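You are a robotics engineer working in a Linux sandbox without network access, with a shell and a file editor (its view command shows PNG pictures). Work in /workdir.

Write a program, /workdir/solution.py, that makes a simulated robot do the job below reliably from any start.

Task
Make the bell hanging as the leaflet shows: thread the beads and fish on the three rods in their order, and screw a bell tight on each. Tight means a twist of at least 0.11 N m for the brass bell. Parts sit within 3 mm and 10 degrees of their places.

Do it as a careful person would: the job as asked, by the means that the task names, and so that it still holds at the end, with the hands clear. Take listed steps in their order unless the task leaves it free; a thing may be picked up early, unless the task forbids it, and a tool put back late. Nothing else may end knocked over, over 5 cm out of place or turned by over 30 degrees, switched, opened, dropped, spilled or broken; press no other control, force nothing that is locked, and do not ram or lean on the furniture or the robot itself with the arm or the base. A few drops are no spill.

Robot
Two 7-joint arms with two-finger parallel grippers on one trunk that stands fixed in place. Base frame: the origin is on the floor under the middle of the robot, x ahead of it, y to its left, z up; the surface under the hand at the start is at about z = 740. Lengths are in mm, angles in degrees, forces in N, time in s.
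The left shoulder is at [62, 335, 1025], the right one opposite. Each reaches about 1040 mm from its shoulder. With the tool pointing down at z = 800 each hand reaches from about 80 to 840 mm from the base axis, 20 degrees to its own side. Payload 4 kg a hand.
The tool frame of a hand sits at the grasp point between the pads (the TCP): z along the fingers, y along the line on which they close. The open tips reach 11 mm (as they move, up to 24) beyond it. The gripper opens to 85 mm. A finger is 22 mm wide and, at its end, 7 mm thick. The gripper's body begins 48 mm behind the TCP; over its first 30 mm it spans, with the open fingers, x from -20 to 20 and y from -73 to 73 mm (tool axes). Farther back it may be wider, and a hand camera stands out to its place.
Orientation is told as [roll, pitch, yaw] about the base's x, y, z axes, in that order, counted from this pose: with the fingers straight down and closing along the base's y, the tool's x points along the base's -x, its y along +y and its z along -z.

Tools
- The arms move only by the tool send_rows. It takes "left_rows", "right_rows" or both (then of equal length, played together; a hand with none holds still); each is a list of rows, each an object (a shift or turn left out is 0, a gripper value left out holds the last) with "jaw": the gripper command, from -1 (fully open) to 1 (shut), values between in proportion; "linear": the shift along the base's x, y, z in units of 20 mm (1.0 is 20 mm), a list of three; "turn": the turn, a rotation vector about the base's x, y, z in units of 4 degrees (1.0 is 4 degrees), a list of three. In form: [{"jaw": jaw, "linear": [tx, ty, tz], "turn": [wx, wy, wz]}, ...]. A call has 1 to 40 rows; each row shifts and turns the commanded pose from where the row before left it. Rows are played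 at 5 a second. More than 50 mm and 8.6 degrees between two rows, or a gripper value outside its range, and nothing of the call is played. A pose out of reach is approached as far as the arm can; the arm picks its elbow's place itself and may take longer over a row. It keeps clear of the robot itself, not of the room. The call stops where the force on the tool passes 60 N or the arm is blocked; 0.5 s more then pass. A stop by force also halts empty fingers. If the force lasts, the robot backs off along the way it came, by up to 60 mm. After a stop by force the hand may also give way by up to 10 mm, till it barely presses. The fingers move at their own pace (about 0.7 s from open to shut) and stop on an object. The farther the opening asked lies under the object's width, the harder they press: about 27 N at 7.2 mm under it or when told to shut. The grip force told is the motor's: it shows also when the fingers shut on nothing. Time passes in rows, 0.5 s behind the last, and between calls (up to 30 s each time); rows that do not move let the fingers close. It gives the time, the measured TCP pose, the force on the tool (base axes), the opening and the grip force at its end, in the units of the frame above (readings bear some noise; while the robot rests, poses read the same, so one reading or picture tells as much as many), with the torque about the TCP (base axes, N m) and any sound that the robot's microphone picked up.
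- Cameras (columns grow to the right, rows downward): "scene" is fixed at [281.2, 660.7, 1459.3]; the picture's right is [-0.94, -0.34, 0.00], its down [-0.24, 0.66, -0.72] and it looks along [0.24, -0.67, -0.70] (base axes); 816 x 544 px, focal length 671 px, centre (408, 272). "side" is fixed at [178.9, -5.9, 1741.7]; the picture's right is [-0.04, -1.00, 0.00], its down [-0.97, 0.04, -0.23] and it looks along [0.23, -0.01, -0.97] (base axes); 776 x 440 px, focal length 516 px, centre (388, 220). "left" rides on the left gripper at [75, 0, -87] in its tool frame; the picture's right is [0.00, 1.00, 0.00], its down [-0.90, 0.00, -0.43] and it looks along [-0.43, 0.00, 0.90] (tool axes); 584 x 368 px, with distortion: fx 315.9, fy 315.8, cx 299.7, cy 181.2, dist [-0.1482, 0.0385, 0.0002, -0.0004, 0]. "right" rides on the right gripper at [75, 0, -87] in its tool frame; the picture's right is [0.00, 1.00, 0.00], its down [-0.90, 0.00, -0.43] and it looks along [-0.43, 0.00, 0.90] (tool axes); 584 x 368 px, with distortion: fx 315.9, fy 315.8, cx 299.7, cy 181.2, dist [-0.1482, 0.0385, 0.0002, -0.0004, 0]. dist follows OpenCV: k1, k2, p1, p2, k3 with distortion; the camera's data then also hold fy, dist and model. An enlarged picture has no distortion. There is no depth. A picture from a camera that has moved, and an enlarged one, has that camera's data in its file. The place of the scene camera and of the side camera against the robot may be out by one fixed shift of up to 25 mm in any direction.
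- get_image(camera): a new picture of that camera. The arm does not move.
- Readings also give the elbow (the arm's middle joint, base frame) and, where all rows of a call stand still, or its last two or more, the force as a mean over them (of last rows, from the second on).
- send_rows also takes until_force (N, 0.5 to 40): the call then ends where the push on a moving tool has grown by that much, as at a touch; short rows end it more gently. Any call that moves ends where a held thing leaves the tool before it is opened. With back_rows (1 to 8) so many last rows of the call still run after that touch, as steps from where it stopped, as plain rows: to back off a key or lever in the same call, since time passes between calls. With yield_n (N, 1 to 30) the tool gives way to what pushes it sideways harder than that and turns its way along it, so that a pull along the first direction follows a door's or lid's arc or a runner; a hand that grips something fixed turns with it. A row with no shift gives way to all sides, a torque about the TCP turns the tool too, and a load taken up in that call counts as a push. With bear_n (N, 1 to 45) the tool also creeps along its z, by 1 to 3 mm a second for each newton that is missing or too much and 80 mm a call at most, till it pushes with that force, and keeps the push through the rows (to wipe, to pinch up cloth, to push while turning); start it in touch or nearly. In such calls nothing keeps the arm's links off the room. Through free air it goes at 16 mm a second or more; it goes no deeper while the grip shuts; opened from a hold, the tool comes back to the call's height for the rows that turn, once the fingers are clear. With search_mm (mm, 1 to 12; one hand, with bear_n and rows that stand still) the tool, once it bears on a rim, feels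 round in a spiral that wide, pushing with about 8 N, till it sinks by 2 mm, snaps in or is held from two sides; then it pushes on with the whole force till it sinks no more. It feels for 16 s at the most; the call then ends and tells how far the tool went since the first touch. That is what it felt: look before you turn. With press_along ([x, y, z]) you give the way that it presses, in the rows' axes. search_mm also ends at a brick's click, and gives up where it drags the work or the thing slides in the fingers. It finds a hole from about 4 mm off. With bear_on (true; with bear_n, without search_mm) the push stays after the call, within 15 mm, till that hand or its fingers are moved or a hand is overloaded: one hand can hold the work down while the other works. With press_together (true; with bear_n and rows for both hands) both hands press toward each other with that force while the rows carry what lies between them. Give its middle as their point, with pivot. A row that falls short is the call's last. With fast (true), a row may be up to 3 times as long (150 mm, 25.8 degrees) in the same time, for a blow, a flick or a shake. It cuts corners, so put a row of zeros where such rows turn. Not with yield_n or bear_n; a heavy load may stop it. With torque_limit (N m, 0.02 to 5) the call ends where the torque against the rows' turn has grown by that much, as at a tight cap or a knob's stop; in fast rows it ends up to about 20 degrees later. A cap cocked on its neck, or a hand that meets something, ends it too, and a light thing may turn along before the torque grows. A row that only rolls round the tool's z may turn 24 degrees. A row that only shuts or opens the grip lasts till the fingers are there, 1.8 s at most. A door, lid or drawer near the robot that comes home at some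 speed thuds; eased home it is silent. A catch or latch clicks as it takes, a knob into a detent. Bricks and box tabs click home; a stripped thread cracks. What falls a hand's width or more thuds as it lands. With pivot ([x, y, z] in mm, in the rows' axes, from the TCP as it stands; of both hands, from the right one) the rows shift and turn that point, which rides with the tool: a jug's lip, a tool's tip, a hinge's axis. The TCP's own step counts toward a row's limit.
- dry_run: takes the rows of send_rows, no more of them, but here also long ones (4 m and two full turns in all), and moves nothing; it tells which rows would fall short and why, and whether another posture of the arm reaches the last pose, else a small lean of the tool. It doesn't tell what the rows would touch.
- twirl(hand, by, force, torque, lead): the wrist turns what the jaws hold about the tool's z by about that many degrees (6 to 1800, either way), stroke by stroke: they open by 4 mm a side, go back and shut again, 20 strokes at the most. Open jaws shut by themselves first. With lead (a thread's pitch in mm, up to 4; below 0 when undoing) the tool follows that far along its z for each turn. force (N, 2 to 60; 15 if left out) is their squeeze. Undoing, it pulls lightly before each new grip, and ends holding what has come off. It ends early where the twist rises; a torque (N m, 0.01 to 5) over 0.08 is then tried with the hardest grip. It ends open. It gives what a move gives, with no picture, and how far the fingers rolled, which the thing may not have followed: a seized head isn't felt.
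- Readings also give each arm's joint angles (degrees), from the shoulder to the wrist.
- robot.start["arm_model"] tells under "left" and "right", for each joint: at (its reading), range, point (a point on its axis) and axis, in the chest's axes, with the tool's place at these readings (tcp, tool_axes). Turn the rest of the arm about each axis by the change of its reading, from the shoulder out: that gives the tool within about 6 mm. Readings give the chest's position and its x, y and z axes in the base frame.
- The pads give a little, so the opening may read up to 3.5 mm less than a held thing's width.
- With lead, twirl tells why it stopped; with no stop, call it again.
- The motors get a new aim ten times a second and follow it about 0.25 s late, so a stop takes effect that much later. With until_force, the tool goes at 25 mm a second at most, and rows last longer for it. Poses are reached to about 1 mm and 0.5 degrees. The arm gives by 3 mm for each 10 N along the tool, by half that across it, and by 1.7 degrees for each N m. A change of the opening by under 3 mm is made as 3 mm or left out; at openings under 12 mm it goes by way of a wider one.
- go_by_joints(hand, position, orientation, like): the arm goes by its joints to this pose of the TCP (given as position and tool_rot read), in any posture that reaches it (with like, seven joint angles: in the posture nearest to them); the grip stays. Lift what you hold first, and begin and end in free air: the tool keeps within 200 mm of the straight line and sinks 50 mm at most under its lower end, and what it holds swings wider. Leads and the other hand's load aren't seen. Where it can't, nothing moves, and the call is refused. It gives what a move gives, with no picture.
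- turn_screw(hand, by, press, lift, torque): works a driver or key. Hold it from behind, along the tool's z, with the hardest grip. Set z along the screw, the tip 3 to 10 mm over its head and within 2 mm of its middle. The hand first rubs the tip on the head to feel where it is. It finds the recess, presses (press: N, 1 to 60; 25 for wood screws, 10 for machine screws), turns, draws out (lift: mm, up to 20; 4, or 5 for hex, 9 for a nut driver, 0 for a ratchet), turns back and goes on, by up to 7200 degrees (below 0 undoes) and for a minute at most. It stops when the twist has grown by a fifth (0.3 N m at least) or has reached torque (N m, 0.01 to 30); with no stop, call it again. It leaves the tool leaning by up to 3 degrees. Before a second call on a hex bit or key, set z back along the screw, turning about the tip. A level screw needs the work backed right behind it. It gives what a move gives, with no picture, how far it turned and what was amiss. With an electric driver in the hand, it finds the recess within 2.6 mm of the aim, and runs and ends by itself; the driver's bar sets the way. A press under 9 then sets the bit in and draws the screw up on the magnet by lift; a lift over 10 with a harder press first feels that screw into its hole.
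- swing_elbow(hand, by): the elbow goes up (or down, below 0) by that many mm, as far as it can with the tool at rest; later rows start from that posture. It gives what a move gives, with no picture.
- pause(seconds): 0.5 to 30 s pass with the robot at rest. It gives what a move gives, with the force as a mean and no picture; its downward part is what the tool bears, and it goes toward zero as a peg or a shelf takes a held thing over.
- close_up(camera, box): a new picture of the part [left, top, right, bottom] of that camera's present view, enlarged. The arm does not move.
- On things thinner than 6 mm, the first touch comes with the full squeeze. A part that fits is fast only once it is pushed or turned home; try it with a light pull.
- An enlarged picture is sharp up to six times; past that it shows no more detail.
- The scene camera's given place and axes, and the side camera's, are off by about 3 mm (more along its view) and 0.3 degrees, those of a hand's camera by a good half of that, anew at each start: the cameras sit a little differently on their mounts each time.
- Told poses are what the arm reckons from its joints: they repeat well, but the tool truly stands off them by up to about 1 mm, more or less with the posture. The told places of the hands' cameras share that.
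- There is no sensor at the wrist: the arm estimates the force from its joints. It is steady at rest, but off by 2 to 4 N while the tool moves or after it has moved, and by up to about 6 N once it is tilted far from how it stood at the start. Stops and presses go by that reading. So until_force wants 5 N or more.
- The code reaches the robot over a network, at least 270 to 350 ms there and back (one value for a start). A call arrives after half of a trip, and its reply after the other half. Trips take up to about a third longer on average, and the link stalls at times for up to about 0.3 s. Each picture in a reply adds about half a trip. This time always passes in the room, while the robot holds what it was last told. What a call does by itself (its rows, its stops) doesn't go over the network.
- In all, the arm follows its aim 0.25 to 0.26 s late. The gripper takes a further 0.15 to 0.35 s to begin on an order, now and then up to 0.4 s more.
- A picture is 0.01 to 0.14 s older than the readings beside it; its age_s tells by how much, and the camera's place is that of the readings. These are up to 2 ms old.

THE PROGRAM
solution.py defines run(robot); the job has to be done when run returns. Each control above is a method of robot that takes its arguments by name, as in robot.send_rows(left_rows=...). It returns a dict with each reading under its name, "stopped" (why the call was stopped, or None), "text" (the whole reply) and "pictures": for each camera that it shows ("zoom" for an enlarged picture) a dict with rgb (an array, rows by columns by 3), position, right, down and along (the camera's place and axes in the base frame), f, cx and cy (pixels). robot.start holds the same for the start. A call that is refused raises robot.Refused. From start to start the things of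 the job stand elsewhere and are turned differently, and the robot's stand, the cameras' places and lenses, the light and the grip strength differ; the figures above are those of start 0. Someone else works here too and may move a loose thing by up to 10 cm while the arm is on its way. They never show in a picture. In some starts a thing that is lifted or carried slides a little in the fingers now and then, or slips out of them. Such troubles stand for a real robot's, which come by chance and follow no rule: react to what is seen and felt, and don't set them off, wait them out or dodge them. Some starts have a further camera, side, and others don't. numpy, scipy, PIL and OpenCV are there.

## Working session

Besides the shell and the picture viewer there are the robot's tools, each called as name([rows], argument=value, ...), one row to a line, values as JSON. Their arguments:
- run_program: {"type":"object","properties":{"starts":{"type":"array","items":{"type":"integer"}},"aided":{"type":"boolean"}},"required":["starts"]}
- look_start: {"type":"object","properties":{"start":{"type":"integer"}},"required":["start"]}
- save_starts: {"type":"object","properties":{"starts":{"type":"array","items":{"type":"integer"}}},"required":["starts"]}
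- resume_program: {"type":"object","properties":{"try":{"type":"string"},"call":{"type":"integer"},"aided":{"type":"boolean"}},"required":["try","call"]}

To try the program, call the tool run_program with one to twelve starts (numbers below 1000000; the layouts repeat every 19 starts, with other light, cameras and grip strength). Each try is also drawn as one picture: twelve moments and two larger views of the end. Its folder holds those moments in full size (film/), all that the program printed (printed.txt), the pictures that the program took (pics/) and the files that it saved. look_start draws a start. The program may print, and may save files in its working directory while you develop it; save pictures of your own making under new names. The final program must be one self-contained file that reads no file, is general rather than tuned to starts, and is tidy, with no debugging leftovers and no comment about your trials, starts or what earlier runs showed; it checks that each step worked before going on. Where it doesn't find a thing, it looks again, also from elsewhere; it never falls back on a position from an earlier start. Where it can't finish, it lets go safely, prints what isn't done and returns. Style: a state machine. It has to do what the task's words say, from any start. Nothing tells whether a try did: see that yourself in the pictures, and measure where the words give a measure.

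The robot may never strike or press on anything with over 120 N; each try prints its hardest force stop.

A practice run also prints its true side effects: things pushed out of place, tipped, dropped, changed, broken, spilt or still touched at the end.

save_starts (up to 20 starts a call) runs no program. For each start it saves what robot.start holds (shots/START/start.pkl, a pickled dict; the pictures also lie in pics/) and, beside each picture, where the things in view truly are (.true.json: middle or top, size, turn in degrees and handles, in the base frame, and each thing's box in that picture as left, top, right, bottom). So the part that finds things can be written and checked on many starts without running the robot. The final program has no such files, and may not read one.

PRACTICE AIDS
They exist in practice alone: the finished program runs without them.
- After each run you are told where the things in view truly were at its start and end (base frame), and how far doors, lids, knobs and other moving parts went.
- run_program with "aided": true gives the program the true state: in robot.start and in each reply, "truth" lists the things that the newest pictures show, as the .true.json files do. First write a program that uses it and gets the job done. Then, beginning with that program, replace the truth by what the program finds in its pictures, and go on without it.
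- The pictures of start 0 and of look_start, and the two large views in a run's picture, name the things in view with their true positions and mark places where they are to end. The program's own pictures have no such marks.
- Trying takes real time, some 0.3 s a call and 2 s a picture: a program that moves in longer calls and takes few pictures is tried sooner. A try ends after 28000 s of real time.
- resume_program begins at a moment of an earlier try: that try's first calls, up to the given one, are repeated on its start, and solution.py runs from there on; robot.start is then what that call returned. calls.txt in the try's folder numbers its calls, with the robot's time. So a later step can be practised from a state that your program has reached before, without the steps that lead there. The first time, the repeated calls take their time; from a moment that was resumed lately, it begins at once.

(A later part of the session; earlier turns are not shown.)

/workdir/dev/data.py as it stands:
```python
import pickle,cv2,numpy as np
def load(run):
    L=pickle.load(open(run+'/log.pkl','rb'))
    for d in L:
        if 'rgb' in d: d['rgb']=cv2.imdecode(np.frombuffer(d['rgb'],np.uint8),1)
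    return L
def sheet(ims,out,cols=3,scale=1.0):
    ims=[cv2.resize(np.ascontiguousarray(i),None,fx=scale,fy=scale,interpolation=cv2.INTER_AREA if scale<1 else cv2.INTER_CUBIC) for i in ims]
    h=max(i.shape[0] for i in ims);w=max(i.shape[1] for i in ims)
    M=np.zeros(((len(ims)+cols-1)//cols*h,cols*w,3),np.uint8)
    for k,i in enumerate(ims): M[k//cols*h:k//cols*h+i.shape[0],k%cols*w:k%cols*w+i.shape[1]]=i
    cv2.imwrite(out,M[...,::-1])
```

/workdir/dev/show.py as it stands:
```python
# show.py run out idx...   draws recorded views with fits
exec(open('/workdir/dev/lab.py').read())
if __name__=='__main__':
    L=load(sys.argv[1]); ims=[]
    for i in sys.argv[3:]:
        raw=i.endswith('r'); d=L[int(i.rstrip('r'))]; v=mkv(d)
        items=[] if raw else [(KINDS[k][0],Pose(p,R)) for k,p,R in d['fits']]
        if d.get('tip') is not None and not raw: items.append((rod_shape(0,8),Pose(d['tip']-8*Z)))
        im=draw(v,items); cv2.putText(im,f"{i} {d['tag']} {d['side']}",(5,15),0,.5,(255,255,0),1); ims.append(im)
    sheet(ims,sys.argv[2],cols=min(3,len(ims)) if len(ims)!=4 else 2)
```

run_program(starts=[300,301,302,303,304,305,306,307])

```text
start 300: the program ran to its end; ended at 1466 s after 648 calls; force stops 0; side effects: none; picture: runs/026_start300/film.png
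truly, at the start (base frame, mm): red barrel bead middle [420.0, -145.0, 756.0], turned -90.0 degrees; green fish middle [323.0, 233.0, 747.0], turned 134.0 degrees; yellow barrel bead middle [671.0, 114.0, 756.0], turned 114.0 degrees; yellow barrel bead middle [539.0, -135.0, 756.0], turned 155.0 degrees; orange fish middle [651.0, 193.0, 762.0], turned 95.0 degrees; white barrel bead middle [474.0, -102.0, 756.0], turned 81.0 degrees; blue fish middle [528.0, 396.0, 762.0], turned 89.0 degrees; red barrel bead middle [452.0, 64.0, 756.0], turned 79.0 degrees; red barrel bead middle [379.0, 75.0, 756.0], turned 165.0 degrees; green fish middle [472.0, 342.0, 762.0], turned -86.0 degrees; yellow barrel bead middle [359.0, 363.0, 756.0], turned -154.0 degrees; brass bell middle [398.0, -252.0, 763.0], turned -21.0 degrees; brass bell middle [476.0, -57.0, 768.0], turned -10.0 degrees; brass bell middle [353.0, -166.0, 768.0], turned 15.0 degrees; fish peg strip middle [515.0, 260.0, 763.0], turned -90.0 degrees; bell peg strip middle [515.0, -230.0, 757.0], turned -90.0 degrees
truly, at the end (base frame, mm): red barrel bead middle [551.0, -28.0, 785.0], turned -71.0 degrees; green fish middle [551.0, -33.0, 808.0], turned -87.0 degrees; yellow barrel bead middle [550.0, 62.0, 785.0], turned 137.0 degrees; yellow barrel bead middle [550.0, 152.0, 831.0], turned 167.0 degrees; orange fish middle [550.0, 57.0, 808.0], turned -90.0 degrees; white barrel bead middle [551.0, 62.0, 831.0], turned 77.0 degrees; blue fish middle [550.0, 57.0, 854.0], turned -91.0 degrees; red barrel bead middle [550.0, 152.0, 785.0], turned 104.0 degrees; red barrel bead middle [550.0, 62.0, 877.0], turned 168.0 degrees; green fish middle [549.0, 146.0, 808.0], turned -90.0 degrees; yellow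 barrel bead middle [550.0, -28.0, 831.0], turned -147.0 degrees; brass bell middle [550.0, 62.0, 906.0], turned 4.0 degrees; brass bell middle [550.0, 152.0, 860.0], turned -35.0 degrees; brass bell middle [551.0, -28.0, 860.0], turned -8.0 degrees; fish peg strip middle [515.0, 260.0, 763.0], turned -90.0 degrees; bell peg strip middle [515.0, -230.0, 757.0], turned -90.0 degrees
t=1466 1:grasp>look 1:look>choose 4:thread>aim 5:aim>set_down
skews [0, -2, -1, 3]

start 301: the program ran to its end; ended at 1450 s after 659 calls; force stops 0; side effects: none; picture: runs/026_start301/film.png
truly, at the start (base frame, mm): red barrel bead middle [333.0, -179.0, 756.0], turned -65.0 degrees; green fish middle [565.0, 260.0, 762.0], turned -162.0 degrees; yellow barrel bead middle [339.0, 278.0, 756.0], turned -117.0 degrees; yellow barrel bead middle [376.0, -179.0, 756.0], turned 84.0 degrees; orange fish middle [563.0, 71.0, 762.0], turned -145.0 degrees; white barrel bead middle [400.0, -136.0, 756.0], turned -15.0 degrees; blue fish middle [343.0, 92.0, 762.0], turned -146.0 degrees; red barrel bead middle [568.0, 374.0, 750.0], turned -14.0 degrees; red barrel bead middle [276.0, -232.0, 756.0], turned -12.0 degrees; green fish middle [335.0, 3.0, 762.0], turned 132.0 degrees; yellow barrel bead middle [534.0, -3.0, 756.0], turned -61.0 degrees; brass bell middle [325.0, -275.0, 778.0], turned 35.0 degrees; brass bell middle [415.0, -280.0, 778.0], turned -90.0 degrees; brass bell middle [348.0, -84.0, 768.0], turned -112.0 degrees; hanging bar middle [450.0, 10.0, 825.0], turned -90.0 degrees; bar holder middle [450.0, 10.0, 758.0], turned -90.0 degrees
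truly, at the end (base frame, mm): red barrel bead middle [450.0, 99.0, 785.0], turned -57.0 degrees; green fish middle [451.0, -86.0, 808.0], turned -90.0 degrees; yellow barrel bead middle [450.0, 99.0, 831.0], turned -120.0 degrees; yellow barrel bead middle [450.0, -80.0, 831.0], turned 92.0 degrees; orange fish middle [451.0, 4.0, 808.0], turned -90.0 degrees; white barrel bead middle [450.0, 10.0, 831.0], turned -33.0 degrees; blue fish middle [450.0, 4.0, 854.0], turned -91.0 degrees; red barrel bead middle [450.0, 10.0, 877.0], turned -124.0 degrees; red barrel bead middle [451.0, -81.0, 785.0], turned -12.0 degrees; green fish middle [450.0, 93.0, 808.0], turned -90.0 degrees; yellow barrel bead middle [450.0, 10.0, 785.0], turned -36.0 degrees; brass bell middle [450.0, 9.0, 906.0], turned 20.0 degrees; brass bell middle [450.0, -81.0, 860.0], turned -97.0 degrees; brass bell middle [450.0, 99.0, 860.0], turned -122.0 degrees; bell peg strip middle [415.0, -280.0, 757.0], turned -90.0 degrees; fish peg strip middle [415.0, 210.0, 763.0], turned -90.0 degrees
t=1450 4:check>inspect 4:inspect>straighten 10:aim>set_down 10:grasp>look 10:look>choose
skews [-1, -1, -1, 1]

start 302: the program ran to its end; ended at 1426 s after 613 calls; force stops 0; side effects: none; picture: runs/026_start302/film.png
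truly, at the start (base frame, mm): red barrel bead middle [342.0, -162.0, 756.0], turned 16.0 degrees; green fish middle [566.0, 259.0, 762.0], turned -121.0 degrees; yellow barrel bead middle [349.0, 364.0, 756.0], turned 24.0 degrees; yellow barrel bead middle [371.0, -87.0, 756.0], turned -32.0 degrees; orange fish middle [260.0, 38.0, 762.0], turned -108.0 degrees; white barrel bead middle [399.0, -131.0, 756.0], turned -33.0 degrees; blue fish middle [410.0, 247.0, 772.0], turned 129.0 degrees; red barrel bead middle [318.0, 106.0, 756.0], turned 50.0 degrees; red barrel bead middle [253.0, -44.0, 756.0], turned -26.0 degrees; green fish middle [559.0, 155.0, 762.0], turned -134.0 degrees; yellow barrel bead middle [255.0, 232.0, 756.0], turned 15.0 degrees; brass bell middle [296.0, -261.0, 764.0], turned -56.0 degrees; brass bell middle [430.0, -221.0, 778.0], turned -5.0 degrees; brass bell middle [529.0, -313.0, 755.0], turned -50.0 degrees; bell peg strip middle [415.0, -230.0, 757.0], turned -90.0 degrees; hanging bar middle [450.0, 60.0, 825.0], turned -90.0 degrees
truly, at the end (base frame, mm): red barrel bead middle [450.0, -28.0, 785.0], turned 13.0 degrees; green fish middle [451.0, -33.0, 808.0], turned -90.0 degrees; yellow barrel bead middle [451.0, -28.0, 831.0], turned 32.0 degrees; yellow barrel bead middle [450.0, 62.0, 785.0], turned -18.0 degrees; orange fish middle [450.0, 57.0, 808.0], turned -86.0 degrees; white barrel bead middle [450.0, 62.0, 831.0], turned -29.0 degrees; blue fish middle [450.0, 56.0, 854.0], turned -91.0 degrees; red barrel bead middle [450.0, 152.0, 785.0], turned 74.0 degrees; red barrel bead middle [450.0, 62.0, 877.0], turned -21.0 degrees; green fish middle [451.0, 147.0, 808.0], turned -89.0 degrees; yellow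 barrel bead middle [451.0, 152.0, 831.0], turned 15.0 degrees; brass bell middle [450.0, 62.0, 906.0], turned -2.0 degrees; brass bell middle [450.0, 152.0, 860.0], turned -19.0 degrees; brass bell middle [450.0, -28.0, 860.0], turned -38.0 degrees; fish peg strip middle [415.0, 260.0, 763.0], turned -90.0 degrees; bell peg strip middle [415.0, -230.0, 757.0], turned -90.0 degrees
t=1425 13:aim>set_down
skews [0, -1, 4, 1]

start 303: the program ran to its end; ended at 1383 s after 590 calls; force stops 0; side effects: none; picture: runs/026_start303/film.png
truly, at the start (base frame, mm): red barrel bead middle [360.0, -24.0, 756.0], turned -65.0 degrees; green fish middle [583.0, 106.0, 762.0], turned 55.0 degrees; yellow barrel bead middle [425.0, 135.0, 756.0], turned 168.0 degrees; yellow barrel bead middle [430.0, -120.0, 756.0], turned -139.0 degrees; orange fish middle [589.0, 300.0, 772.0], turned 111.0 degrees; white barrel bead middle [443.0, -48.0, 756.0], turned 145.0 degrees; blue fish middle [420.0, 40.0, 762.0], turned 87.0 degrees; red barrel bead middle [490.0, 378.0, 756.0], turned -58.0 degrees; red barrel bead middle [331.0, 14.0, 756.0], turned 92.0 degrees; green fish middle [426.0, 352.0, 766.0], turned -42.0 degrees; yellow barrel bead middle [315.0, 461.0, 750.0], turned 141.0 degrees; brass bell middle [390.0, -180.0, 778.0], turned -90.0 degrees; brass bell middle [447.0, -202.0, 778.0], turned 150.0 degrees; brass bell middle [605.0, 3.0, 768.0], turned -141.0 degrees; bell peg strip middle [465.0, -180.0, 757.0], turned -90.0 degrees; hanging bar middle [500.0, 110.0, 825.0], turned -90.0 degrees
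truly, at the end (base frame, mm): red barrel bead middle [501.0, 19.0, 785.0], turned -74.0 degrees; green fish middle [500.0, 194.0, 808.0], turned -90.0 degrees; yellow barrel bead middle [500.0, 109.0, 785.0], turned -175.0 degrees; yellow barrel bead middle [501.0, 20.0, 831.0], turned -151.0 degrees; orange fish middle [500.0, 104.0, 808.0], turned -90.0 degrees; white barrel bead middle [500.0, 110.0, 831.0], turned 155.0 degrees; blue fish middle [500.0, 104.0, 854.0], turned -90.0 degrees; red barrel bead middle [499.0, 199.0, 785.0], turned -58.0 degrees; red barrel bead middle [500.0, 110.0, 877.0], turned 102.0 degrees; green fish middle [501.0, 14.0, 808.0], turned -89.0 degrees; yellow barrel bead middle [500.0, 199.0, 831.0], turned 132.0 degrees; brass bell middle [500.0, 20.0, 860.0], turned -98.0 degrees; brass bell middle [500.0, 110.0, 906.0], turned 130.0 degrees; brass bell middle [500.0, 200.0, 860.0], turned -153.0 degrees; fish peg strip middle [465.0, 310.0, 763.0], turned -90.0 degrees
t=1382 
skews [-1, 0, -1, 1]

start 304: the program ran to its end; ended at 1373 s after 611 calls; force stops 0; side effects: none; picture: runs/026_start304/film.png
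truly, at the start (base frame, mm): red barrel bead middle [353.0, -147.0, 756.0], turned -17.0 degrees; green fish middle [466.0, 285.0, 762.0], turned -152.0 degrees; yellow barrel bead middle [554.0, 112.0, 756.0], turned 0.0 degrees; yellow barrel bead middle [406.0, -217.0, 756.0], turned 138.0 degrees; orange fish middle [533.0, 342.0, 762.0], turned -52.0 degrees; white barrel bead middle [485.0, -190.0, 756.0], turned -90.0 degrees; blue fish middle [619.0, -42.0, 762.0], turned -36.0 degrees; red barrel bead middle [527.0, 272.0, 756.0], turned -75.0 degrees; red barrel bead middle [308.0, -305.0, 756.0], turned -56.0 degrees; green fish middle [359.0, 11.0, 762.0], turned -27.0 degrees; yellow barrel bead middle [616.0, 142.0, 756.0], turned 62.0 degrees; brass bell middle [401.0, -147.0, 768.0], turned 86.0 degrees; brass bell middle [483.0, -239.0, 768.0], turned 32.0 degrees; brass bell middle [330.0, -209.0, 768.0], turned 36.0 degrees; hanging bar middle [500.0, 10.0, 825.0], turned -90.0 degrees; bell peg strip middle [465.0, -280.0, 757.0], turned -90.0 degrees
truly, at the end (base frame, mm): red barrel bead middle [501.0, -79.0, 785.0], turned -27.0 degrees; green fish middle [501.0, -85.0, 808.0], turned -90.0 degrees; yellow barrel bead middle [500.0, 11.0, 785.0], turned -3.0 degrees; yellow barrel bead middle [501.0, -80.0, 831.0], turned 133.0 degrees; orange fish middle [500.0, 5.0, 808.0], turned -89.0 degrees; white barrel bead middle [500.0, 11.0, 831.0], turned -99.0 degrees; blue fish middle [500.0, 5.0, 854.0], turned -90.0 degrees; red barrel bead middle [499.0, 101.0, 785.0], turned -66.0 degrees; red barrel bead middle [500.0, 11.0, 877.0], turned -42.0 degrees; green fish middle [499.0, 95.0, 808.0], turned -90.0 degrees; yellow barrel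 bead middle [500.0, 101.0, 831.0], turned 76.0 degrees; brass bell middle [500.0, 101.0, 860.0], turned 60.0 degrees; brass bell middle [500.0, -79.0, 860.0], turned 8.0 degrees; brass bell middle [500.0, 11.0, 906.0], turned 21.0 degrees; bell peg strip middle [465.0, -280.0, 757.0], turned -90.0 degrees; fish peg strip middle [465.0, 210.0, 763.0], turned -90.0 degrees
t=1372 4:check>inspect 4:inspect>straighten
skews [-1, 0, 0, 1]

start 305: the program ran to its end; ended at 761 s after 378 calls; force stops 0; side effects: bh bar tipped; picture: runs/026_start305/film.png
truly, at the start (base frame, mm): red barrel bead middle [570.0, -195.0, 756.0], turned -90.0 degrees; green fish middle [586.0, -79.0, 762.0], turned -150.0 degrees; yellow barrel bead middle [625.0, 72.0, 756.0], turned -69.0 degrees; yellow barrel bead middle [630.0, -205.0, 756.0], turned -90.0 degrees; orange fish middle [689.0, 222.0, 772.0], turned -13.0 degrees; white barrel bead middle [573.0, -157.0, 756.0], turned -26.0 degrees; blue fish middle [563.0, 77.0, 762.0], turned 118.0 degrees; red barrel bead middle [565.0, 137.0, 756.0], turned 31.0 degrees; red barrel bead middle [524.0, -74.0, 756.0], turned 141.0 degrees; green fish middle [503.0, 199.0, 762.0], turned 114.0 degrees; yellow barrel bead middle [682.0, 361.0, 751.0], turned 150.0 degrees; brass bell middle [672.0, -167.0, 768.0], turned 85.0 degrees; brass bell middle [554.0, -239.0, 768.0], turned -177.0 degrees; brass bell middle [829.0, -12.0, 768.0], turned -83.0 degrees; fish peg strip middle [665.0, 210.0, 763.0], turned -90.0 degrees; hanging bar middle [700.0, 10.0, 825.0], turned -90.0 degrees
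truly, at the end (base frame, mm): red barrel bead middle [801.0, -88.0, 763.0], turned -40.0 degrees; green fish middle [812.0, 86.0, 759.0], turned -94.0 degrees; yellow barrel bead middle [774.0, 4.0, 770.0], turned 143.0 degrees; yellow barrel bead middle [630.0, -205.0, 756.0], turned -90.0 degrees; orange fish middle [797.0, -3.0, 763.0], turned -96.0 degrees; white barrel bead middle [573.0, -157.0, 756.0], turned -26.0 degrees; blue fish middle [563.0, 78.0, 762.0], turned 120.0 degrees; red barrel bead middle [788.0, 94.0, 766.0], turned 112.0 degrees; red barrel bead middle [524.0, -74.0, 756.0], turned 141.0 degrees; green fish middle [559.0, 22.0, 755.0], turned 4.0 degrees; yellow barrel bead middle [682.0, 361.0, 751.0], turned 150.0 degrees; brass bell middle [672.0, -167.0, 768.0], turned 85.0 degrees; brass bell middle [554.0, -239.0, 768.0], turned -177.0 degrees; brass bell middle [829.0, -12.0, 768.0], turned -83.0 degrees
Not done: the green fish on the right rod.
Not done: the yellow bead on the left rod.
Not done: the white bead on the middle rod.
Not done: the yellow bead on the right rod.
Not done: the blue fish on the middle rod.
Not done: the red bead on the middle rod.
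Not done: the bell on the left rod.
Not done: the bell on the right rod.
Not done: the bell on the middle rod.
t=761 4:check>inspect 4:inspect>straighten 4:inspect>straighten 4:inspect>inspect 4:inspect>inspect 5:aim>aim 5:aim>find_bar 5:find_bar>find_bar 5:find_bar>find_bar 5:find_bar>find_bar 5:find_bar>find_bar 5:find_bar>find_bar 5:find_bar>find_bar 5:find_bar>find_bar 5:find_bar>find_bar 5:find_bar>find_bar 5
skews [-1, 0]

start 306: the program ran to its end; ended at 1673 s after 794 calls; force stops 0; side effects: none; picture: runs/026_start306/film.png
truly, at the start (base frame, mm): red barrel bead middle [320.0, -71.0, 756.0], turned -118.0 degrees; green fish middle [283.0, 142.0, 762.0], turned -153.0 degrees; yellow barrel bead middle [531.0, 99.0, 756.0], turned 31.0 degrees; yellow barrel bead middle [372.0, -148.0, 756.0], turned 89.0 degrees; orange fish middle [349.0, 166.0, 762.0], turned -88.0 degrees; white barrel bead middle [330.0, -141.0, 756.0], turned -161.0 degrees; blue fish middle [344.0, 31.0, 762.0], turned -147.0 degrees; red barrel bead middle [530.0, 363.0, 756.0], turned -4.0 degrees; red barrel bead middle [264.0, 45.0, 756.0], turned -128.0 degrees; green fish middle [570.0, 220.0, 762.0], turned 169.0 degrees; yellow barrel bead middle [286.0, 345.0, 756.0], turned 152.0 degrees; brass bell middle [323.0, -219.0, 778.0], turned -109.0 degrees; brass bell middle [417.0, -194.0, 768.0], turned 149.0 degrees; brass bell middle [609.0, 87.0, 755.0], turned -113.0 degrees; hanging bar middle [450.0, 60.0, 825.0], turned -90.0 degrees; fish peg strip middle [415.0, 260.0, 763.0], turned -90.0 degrees
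truly, at the end (base frame, mm): red barrel bead middle [451.0, -30.0, 785.0], turned -119.0 degrees; green fish middle [451.0, -36.0, 808.0], turned -90.0 degrees; yellow barrel bead middle [450.0, 60.0, 785.0], turned 1.0 degrees; yellow barrel bead middle [450.0, -30.0, 831.0], turned 97.0 degrees; orange fish middle [450.0, 54.0, 808.0], turned -89.0 degrees; white barrel bead middle [450.0, 60.0, 831.0], turned -163.0 degrees; blue fish middle [450.0, 55.0, 854.0], turned -91.0 degrees; red barrel bead middle [450.0, 60.0, 877.0], turned -10.0 degrees; red barrel bead middle [450.0, 150.0, 785.0], turned -95.0 degrees; green fish middle [449.0, 144.0, 808.0], turned -90.0 degrees; yellow barrel bead middle [450.0, 150.0, 831.0], turned -56.0 degrees; brass bell middle [450.0, -30.0, 860.0], turned -118.0 degrees; brass bell middle [450.0, 150.0, 860.0], turned 133.0 degrees; brass bell middle [450.0, 60.0, 906.0], turned -115.0 degrees; fish peg strip middle [415.0, 260.0, 763.0], turned -90.0 degrees; bell peg strip middle [415.0, -230.0, 757.0], turned -90.0 degrees
t=1673 6:aim!Dropped 6:search>choose 13:aim>set_down 13:set_down!Dropped 13:search>choose 13:thread>aim 13:thread>aim 13:thread>aim 13:thread>aim 13:thread>aim 13:thread>aim 13:thread>aim 13:inspect>loosen 13:inspect>straighten 13:inspect>tighten
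skews [0, -1, 1, 1]

start 307: the program ran to its end; ended at 1697 s after 741 calls; force stops 0; side effects: none; picture: runs/026_start307/film.png
truly, at the start (base frame, mm): red barrel bead middle [301.0, -174.0, 756.0], turned 10.0 degrees; green fish middle [504.0, 282.0, 762.0], turned -124.0 degrees; yellow barrel bead middle [337.0, 36.0, 756.0], turned -72.0 degrees; yellow barrel bead middle [424.0, -182.0, 756.0], turned 28.0 degrees; orange fish middle [325.0, 376.0, 747.0], turned -20.0 degrees; white barrel bead middle [368.0, -134.0, 756.0], turned 103.0 degrees; blue fish middle [316.0, 190.0, 772.0], turned -164.0 degrees; red barrel bead middle [377.0, 388.0, 748.0], turned 156.0 degrees; red barrel bead middle [267.0, -215.0, 756.0], turned -109.0 degrees; green fish middle [535.0, -6.0, 762.0], turned -147.0 degrees; yellow barrel bead middle [554.0, 138.0, 756.0], turned 135.0 degrees; brass bell middle [335.0, -241.0, 768.0], turned -118.0 degrees; brass bell middle [425.0, -230.0, 764.0], turned -177.0 degrees; brass bell middle [343.0, -58.0, 768.0], turned -171.0 degrees; bell peg strip middle [415.0, -280.0, 757.0], turned -90.0 degrees; bell hanging leaflet middle [721.0, 92.0, 873.0], turned -83.0 degrees
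truly, at the end (base frame, mm): red barrel bead middle [450.0, 102.0, 785.0], turned 0.0 degrees; green fish middle [451.0, -83.0, 808.0], turned -90.0 degrees; yellow barrel bead middle [450.0, 13.0, 785.0], turned -87.0 degrees; yellow barrel bead middle [451.0, -78.0, 831.0], turned 33.0 degrees; orange fish middle [451.0, 7.0, 808.0], turned -89.0 degrees; white barrel bead middle [450.0, 13.0, 831.0], turned 83.0 degrees; blue fish middle [450.0, 7.0, 854.0], turned -94.0 degrees; red barrel bead middle [451.0, 12.0, 877.0], turned 164.0 degrees; red barrel bead middle [451.0, -77.0, 785.0], turned -108.0 degrees; green fish middle [450.0, 97.0, 808.0], turned -90.0 degrees; yellow barrel bead middle [450.0, 103.0, 831.0], turned 125.0 degrees; brass bell middle [451.0, -78.0, 860.0], turned -144.0 degrees; brass bell middle [450.0, 12.0, 906.0], turned -155.0 degrees; brass bell middle [450.0, 102.0, 860.0], turned -179.0 degrees; bell peg strip middle [415.0, -280.0, 757.0], turned -90.0 degrees; fish peg strip middle [415.0, 210.0, 763.0], turned -90.0 degrees
t=1697 0:grasp>look 0:look>choose 4:aim>set_down 4:check>inspect 12:inspect>straighten 13:aim>set_down 13:inspect>inspect 13:inspect>tighten 13:tighten!Blocked 13:recover>inspect 13:inspect>inspect 13:inspect>tighten
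skews [-1, -4, 0, 0]
```

```bash
cd /workdir && cat dev/step.sh && dev/step.sh 026_start305 4 220 | head -80
```

```text
#!/bin/bash
# step.sh run step : log lines of one step (0-based)
awk -v n=$2 '/^NEXT/{c++} c==n' runs/$1/log.txt | grep -v -E "settle|^(LOOK|GRASP|AIM|THREAD|NEXT|CHECK) " | cut -c1-${3:-190}
CHOOSE #207 t=461 ('orange fish', 'middle')
    orange fish [689.9 222.2 773.9] tilt 0 yaw -14 sh 0.70  -> left middle cost 3.9 lean 20 yaw 166 slant 20 w 14+11 cpu 1.3
    orange fish [689.6 222.4 772.9] tilt 0 yaw -14 sh 0.79  -> left middle cost 3.8 lean 20 yaw 166 slant 20 w 14+11 cpu 2.5
    fit v51 orange fish [689.6 222.4 773. ] tilt 0 yaw -13 sh 0.88 moved [ 0.  -0.1  0. ] 
    hold v53 gap 14.1 held [ 1.2 -0.  25.9] d [-0.9 -0.   3.8] dturn [-0.1 -2.4 -0.1] slant 22 sh 0.68 
    rod middle [700.6  10.7 894.6] d [ 0.1 -0.5  0.6]
    descent ok depth 5.8 lat(tool) [-0.3 -0.5] F [-1.1  2.4  3.9]
    descent STOP depth 6.9 lat(tool) [-0.2 -0.1] F [-0.8  0.7  0.5]
    stop send_rows #234 None [700.7  22.  926.6]   [ 1.3 -0.7 -0.2] {'heard': 'thud'} .0, 1.0]]
heard: thud
    fit v54 orange fish [700.8   3.6 808.6] tilt 0 yaw -93 sh 0.12 moved [0.6 0.6 0.1] 
    !! check -> INSPECT
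INSPECT #239 t=512 
    fit v56 green fish [700.5  93.3 809.3] tilt 0 yaw -91 sh 0.76 moved [0.8 0.3 0.8] 
    fit v57 orange fish [697.4   3.8 809.3] tilt 1 yaw -123 sh 0.71 moved [ 0.5 -0.1  0.8] 
    !! inspect -> STRAIGHTEN
STRAIGHTEN #245 t=523 
INSPECT #253 t=540 
    fit v59 green fish [700.9  94.  808.8] tilt 0 yaw -91 sh 0.76 moved [0.2 0.7 0.3] 
    fit v60 orange fish [699.6   3.8 809.6] tilt 1 yaw -102 sh 0.75 moved [0.1 0.4 1.1] 
    !! inspect -> STRAIGHTEN
STRAIGHTEN #259 t=546 
INSPECT #267 t=563 
    fit v62 green fish [695.7  85.  807.1] tilt 0 yaw -90 sh 0.07 moved [-0.2  0.  -1.4] 
    NOT SEEN left 1 v62
    fit v63 orange fish [696.6  -5.1 808.2] tilt 0 yaw -89 sh 0.07 moved [-0.1 -0.1 -0.3] 
    NOT SEEN middle 1 v63
    !! inspect -> INSPECT
INSPECT #273 t=569 
    fit v65 green fish [696.4  98.  807.1] tilt 0 yaw -91 sh 0.10 moved [-0.  -0.2 -1.4] 
    NOT SEEN left 1 v65
    fit v66 orange fish [696.7   8.1 807.6] tilt 0 yaw -89 sh 0.09 moved [-0.1 -0.1 -0.9] 
    NOT SEEN middle 1 v66
    !! inspect -> INSPECT
INSPECT #279 t=580 
    fit v68 green fish [696.2 112.5 807.8] tilt 0 yaw -88 sh 0.08 moved [-0.1  0.3 -0.7] 
    NOT SEEN left 1 v68
    fit v69 orange fish [696.6  21.9 807.9] tilt 0 yaw -89 sh 0.08 moved [-0.2 -0.3 -0.6] 
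    NOT SEEN middle 1 v69
```

View /workdir/runs/026_start305/film.png

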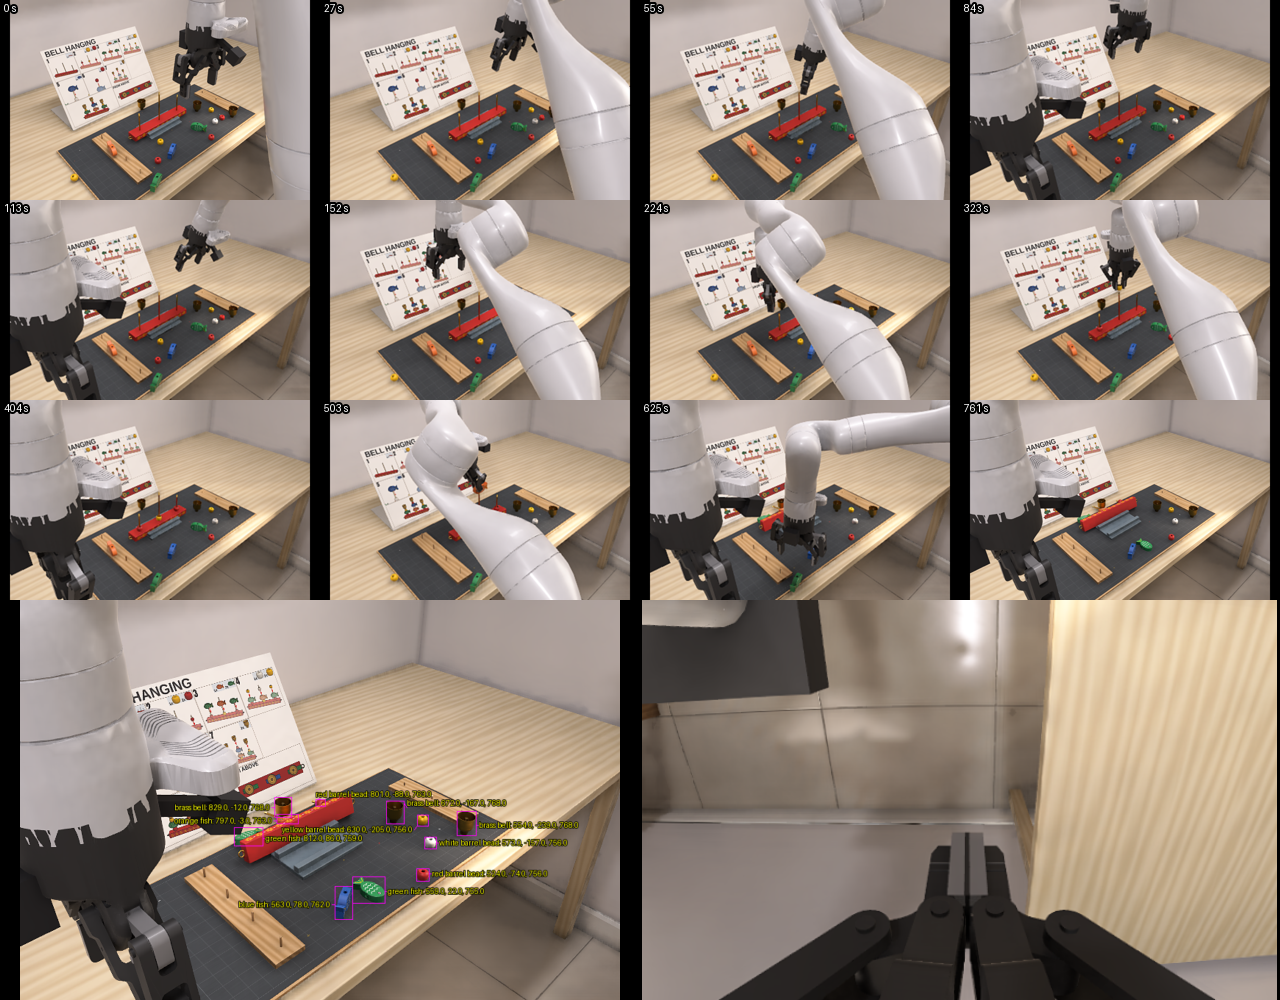

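```bash
cd /workdir && awk -v n=4 '/^NEXT/{c++} c==n' runs/026_start305/log.txt | sed -n 1,45p | cut -c1-200; sed -n 240,272p runs/026_start305/calls.txt | cut -c1-260; python dev/show.py runs/026_start305 view/a.png 55 58 60 61
```

```text
NEXT #207 t=461 
CHOOSE #207 t=461 ('orange fish', 'middle')
    orange fish [689.9 222.2 773.9] tilt 0 yaw -14 sh 0.70  -> left middle cost 3.9 lean 20 yaw 166 slant 20 w 14+11 cpu 1.3
LOOK #207 t=461 
    orange fish [689.6 222.4 772.9] tilt 0 yaw -14 sh 0.79  -> left middle cost 3.8 lean 20 yaw 166 slant 20 w 14+11 cpu 2.5
GRASP #215 t=474 
    fit v51 orange fish [689.6 222.4 773. ] tilt 0 yaw -13 sh 0.88 moved [ 0.  -0.1  0. ] 
AIM #223 t=487 
    hold v53 gap 14.1 held [ 1.2 -0.  25.9] d [-0.9 -0.   3.8] dturn [-0.1 -2.4 -0.1] slant 22 sh 0.68 
    rod middle [700.6  10.7 894.6] d [ 0.1 -0.5  0.6]
THREAD #227 t=493 
    settle calls 3 err(tool) [-0.3 -0.2  0.8] aim [-0.6 -1.6  0.5] turn [ 0.1 -0.   0.3]
    descent ok depth 5.8 lat(tool) [-0.3 -0.5] F [-1.1  2.4  3.9]
    descent STOP depth 6.9 lat(tool) [-0.2 -0.1] F [-0.8  0.7  0.5]
    stop send_rows #234 None [700.7  22.  926.6]   [ 1.3 -0.7 -0.2] {'heard': 'thud'} .0, 1.0]]
heard: thud
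CHECK #235 t=508 
    fit v54 orange fish [700.8   3.6 808.6] tilt 0 yaw -93 sh 0.12 moved [0.6 0.6 0.1] 
    !! check -> INSPECT
INSPECT #239 t=512 
    fit v56 green fish [700.5  93.3 809.3] tilt 0 yaw -91 sh 0.76 moved [0.8 0.3 0.8] 
    fit v57 orange fish [697.4   3.8 809.3] tilt 1 yaw -123 sh 0.71 moved [ 0.5 -0.1  0.8] 
    !! inspect -> STRAIGHTEN
STRAIGHTEN #245 t=523 
    settle calls 3 err(tool) [-0.5  0.7  0.3] aim [ 0.5 -0.8 -0.3] turn [-0.5  0.  -0.2]
INSPECT #253 t=540 
    fit v59 green fish [700.9  94.  808.8] tilt 0 yaw -91 sh 0.76 moved [0.2 0.7 0.3] 
    fit v60 orange fish [699.6   3.8 809.6] tilt 1 yaw -102 sh 0.75 moved [0.1 0.4 1.1] 
    !! inspect -> STRAIGHTEN
STRAIGHTEN #259 t=546 
    settle calls 3 err(tool) [-0.5 -0.2  0.2] aim [ 0.4 -0.8 -0.6] turn [-0.4 -0.1 -0.2]
INSPECT #267 t=563 
    fit v62 green fish [695.7  85.  807.1] tilt 0 yaw -90 sh 0.07 moved [-0.2  0.  -1.4] 
    NOT SEEN left 1 v62
    fit v63 orange fish [696.6  -5.1 808.2] tilt 0 yaw -89 sh 0.07 moved [-0.1 -0.1 -0.3] 
    NOT SEEN middle 1 v63
    !! inspect -> INSPECT
INSPECT #273 t=569 
    fit v65 green fish [696.4  98.  807.1] tilt 0 yaw -91 sh 0.10 moved [-0.  -0.2 -1.4] 
    NOT SEEN left 1 v65
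    fit v66 orange fish [696.7   8.1 807.6] tilt 0 yaw -89 sh 0.09 moved [-0.1 -0.1 -0.9] 
    NOT SEEN middle 1 v66
    !! inspect -> INSPECT
INSPECT #279 t=580 
    fit v68 green fish [696.2 112.5 807.8] tilt 0 yaw -88 sh 0.08 moved [-0.1  0.3 -0.7] 
240 515.5 s dry_run
241 521.3 s send_rows
242 523.2 s send_rows
243 523.5 s close_up
244 524.1 s close_up
245 524.8 s close_up
246 527.2 s send_rows
247 527.8 s dry_run
248 531.1 s send_rows
249 535.2 s send_rows
250 536.2 s send_rows
251 537.3 s send_rows
252 538.5 s send_rows
253 540.2 s send_rows
254 540.8 s dry_run
255 544.3 s send_rows
256 546.4 s send_rows
257 546.8 s close_up
258 547.4 s close_up
259 548.0 s close_up
260 550.4 s send_rows
261 551.0 s dry_run
262 554.3 s send_rows
263 558.5 s send_rows
264 559.6 s send_rows
265 560.7 s send_rows
266 561.7 s send_rows
267 563.4 s send_rows
268 563.9 s dry_run
269 567.1 s send_rows
270 569.0 s send_rows
271 569.4 s close_up
272 573.4 s close_up
```

View /workdir/view/a.png

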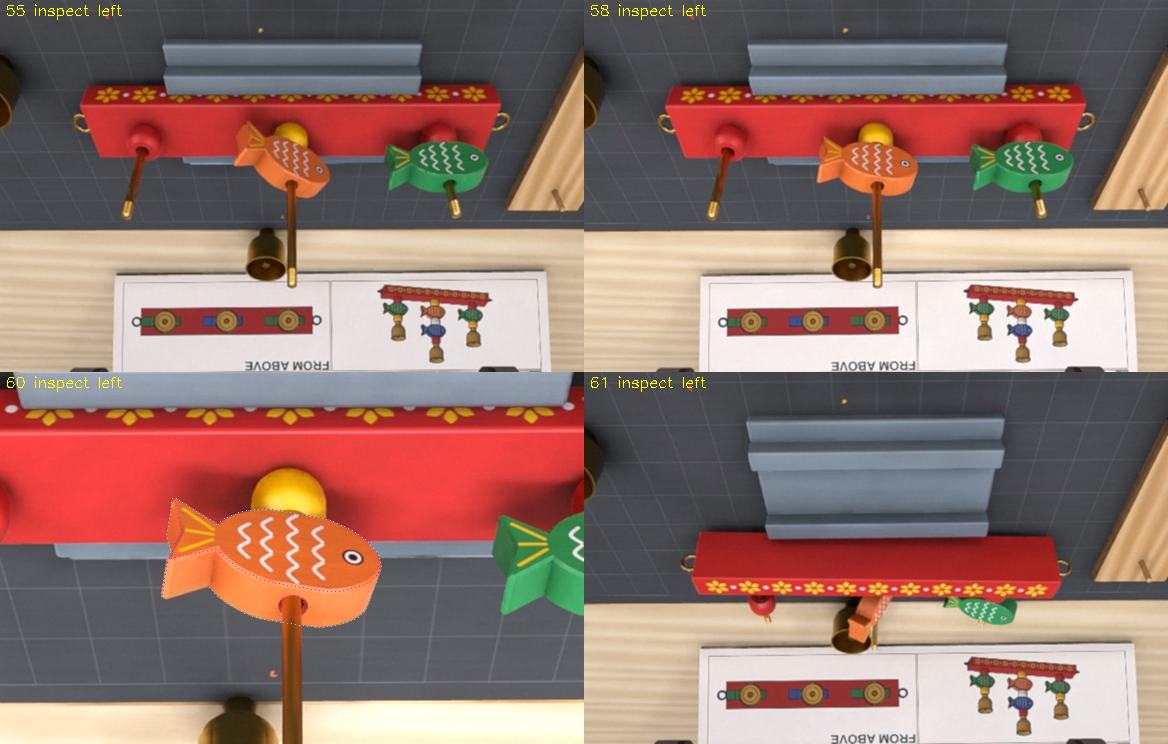

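```bash
cd /workdir && cat dev/lab.py; cat dev/hook_skew.py; ls runs/023_start82 runs/026_start305; head -5 runs/026_start305/calls.txt
```

```text
import sys,glob,time; sys.path.insert(0,'/workdir/dev')
from data import *
for f in sorted(glob.glob('/workdir/src/p*.py')): exec(compile(open(f).read(),f,'exec'))
np.set_printoptions(precision=2,suppress=True,linewidth=200)
RUNS=sorted(glob.glob('/workdir/runs/01[01]_*'))
NOERR=Pose(np.zeros(3))
def mk(d,err=NOERR):
    tool=Pose(d['tool_p'],d['tool_R']); m=tool.inverse()@Pose(np.array(d['position'],float),np.array([d['right'],d['down'],d['along']],float).T)
    return View(d,tool,d['gap'],Pose(m.p+err.p,err.R@m.R))
def bar_of(L):
    T=L[0]['truth']; b=[t for t in T if t['name'] in('hanging bar','bar holder')]
    if b: B=np.array(b[0]['centre'])
    else: B=np.array([t for t in T if t['name']=='bell peg strip'][0]['centre'])+[35,290,0]
    B[2]=777; return B
def draw(view,items,k=1):
    im=cv2.resize((view.rgb*255).astype('u1'),None,fx=k,fy=k,interpolation=cv2.INTER_CUBIC)
    for it in items:
        sh,po=it[:2]
        l=outline(sh,po,view,max(1,4/view.scale(po.p)/k))
        for u,o,s in zip(l.uv,l.outer,view.shows(l.points)):
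            if np.abs(u).max()<3000: cv2.circle(im,tuple(np.round((u+.5)*k-.5).astype(int).tolist()),0 if k==1 else 1,((0,255,255) if o else (255,0,255)) if s else (90,90,255),-1)
        if len(it)>2: cv2.putText(im,it[2],tuple((np.clip(view.project(po.p),-999,1999)*k+[8,-12]).astype(int).tolist()),0,.45,(255,255,255),1)
    return im
def true_pose(t):
    c=np.array(t['centre']); n=t['name'].split()[-1]
    if n=='fish':
        R=turn(Z,t['yaw']); return FISH,Pose(c-5.75*R[:,0],R)
    return {'bead':BEAD,'bell':BELL}[n],Pose(c)
import pickle
CAL=pickle.load(open('/workdir/dev/cal.pkl','rb'))
def mkc(r,d): return mk(d,Pose(*CAL[r,d['side']]))
def pairs(r,L):
    for i,d in enumerate(L):
        if d['tag']=='v1' and i+1<len(L) and L[i+1]['tag']=='v2': yield d['thing'],L[i-1],d,L[i+1]
def kind_of(t):
    n=t['name'].split(); return 'bell' if n[-1]=='bell' else n[0]+' '+n[-1]
def bench_of(r,L):
    b=Bench(Pose(bar_of(L))); ok=b.find_fixtures([mkc(r,d) for d in L if d['tag'] in('survey','leaf')]); assert ok; return b
def centre_of(p): return p.pose.to_base([5.75,0,0]) if p.shape is FISH else p.pose.p
def all_truth(r):
    from truth import layout
    return [t for t in layout(int(r.split('start')[-1])) if t['name'].split()[-1] in('bead','fish','bell')]
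def mkv(d):
    if 'mount' in d: return View(d,Pose(d['tool_p'],d['tool_R']),d['gap'],Pose(*d['mount']))
    return mk(d,Pose(*d['err']))
def restore(S,k):
    def pt(t): return Part(t[0],Pose(*t[1]),t[2],0,t[3],t[4])
    B=S['bench']; b=Bench(Pose(*B['bar']))
    for n in('holder','mat','leaflet'): setattr(b,n,B[n] and Pose(*B[n]))
    b.strips=[Pose(*q) for q in B['strips']]; b.loose=[pt(t) for t in B['loose']]; b.stacks={r:[pt(t) for t in s] for r,s in B['stacks'].items()}
    arms=fake_arms(k)
    for a,(p,m,q,g) in zip(arms,S['arms']): a.pose=a.aim=Pose(*p); a.mount=Pose(*m); a.q=q; a.gap=g
    return b,arms
class FakeRobot:
    def __init__(s,k): s.start=pickle.load(open(f'/workdir/shots/{k%19}/start.pkl','rb'))
def fake_arms(k):
    rb=FakeRobot(k); arms=[Arm(rb,s) for s in('left','right')]
    for a in arms: a.pose=Pose(np.array([360,480.*a.sign,1080]),tool_turn(90*a.sign))
    return arms

# ---- test hook: knocks fish askew, free and under a bell
def truth_now(tag):
    r = CTX["job"].arm.reply
    T = [(t["name"][:3], int(t["yaw"] + 90), t["tilt"] % 180) for t in r.get("truth", []) if t["name"].split()[-1] in ("fish", "bar") and t["centre"][2] > 790]
    log("    TRUTH", tag, T)
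def knock(s, rod, place, d):
    CTX["state"] = "hook"
    try:
        arm, before, touching = s.planner.straightening(rod, s.bench.seat(rod, FISH, place) @ Pose(0 * Z, turn(Z, d)), s.arm)
        s.use(arm).set_gap(STRAIGHTEDGE); arm.fly(before, s.terrain()); F = arm.reading("ft_force")
        st = arm.line(touching.shifted(-1.5 * unit(touching.p - before.p)), 2, until_force=6); log("    hook", rod, place, d, arm.side, bool(st), arm.pose.p - touching.p, arm.reading("ft_force") - F)
        arm.line(before, 8); truth_now("hook")
    except Blocked as e: log("    hook failed", e)
_check = Job.check
def _check2(s):
    r = _check(s); step = 14 - len(s.todo); sg = 1 if int(s.bench.bar.p[0] / 50 + .5) % 2 else -1
    if r is State.SEARCH or CTX.get(("done", step)): return r
    CTX["done", step] = True
    if step == 4: knock(s, "middle", 1, 18 * sg); return State.INSPECT
    if step == 5: knock(s, "right", 1, -22 * sg); return State.INSPECT
    if step == 11: knock(s, "left", 1, -17 * sg)
    if step == 13: knock(s, "middle", 3 if sg > 0 else 1, 17)
    return r
Job.check = _check2
_st = Job.straighten
def _st2(s):
    log("    askew", s.askew()); r = _st(s); truth_now("straightened"); return r
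Job.straighten = _st2
_tw = Arm.twirl
def _tw2(s, *a):
    r = _tw(s, *a)
    if r or a[0] < 0: truth_now("twirl")
    return r
Arm.twirl = _tw2
runs/023_start82:
calls.txt
film
film.png
printed.txt
solution.py

runs/026_start305:
calls.txt
film
film.png
log.pkl
log.txt
pics
printed.txt
snaps.pkl
solution.py
1 4.0 s go_by_joints
2 4.4 s dry_run
3 7.9 s send_rows
4 11.9 s go_by_joints
5 12.3 s dry_run
```

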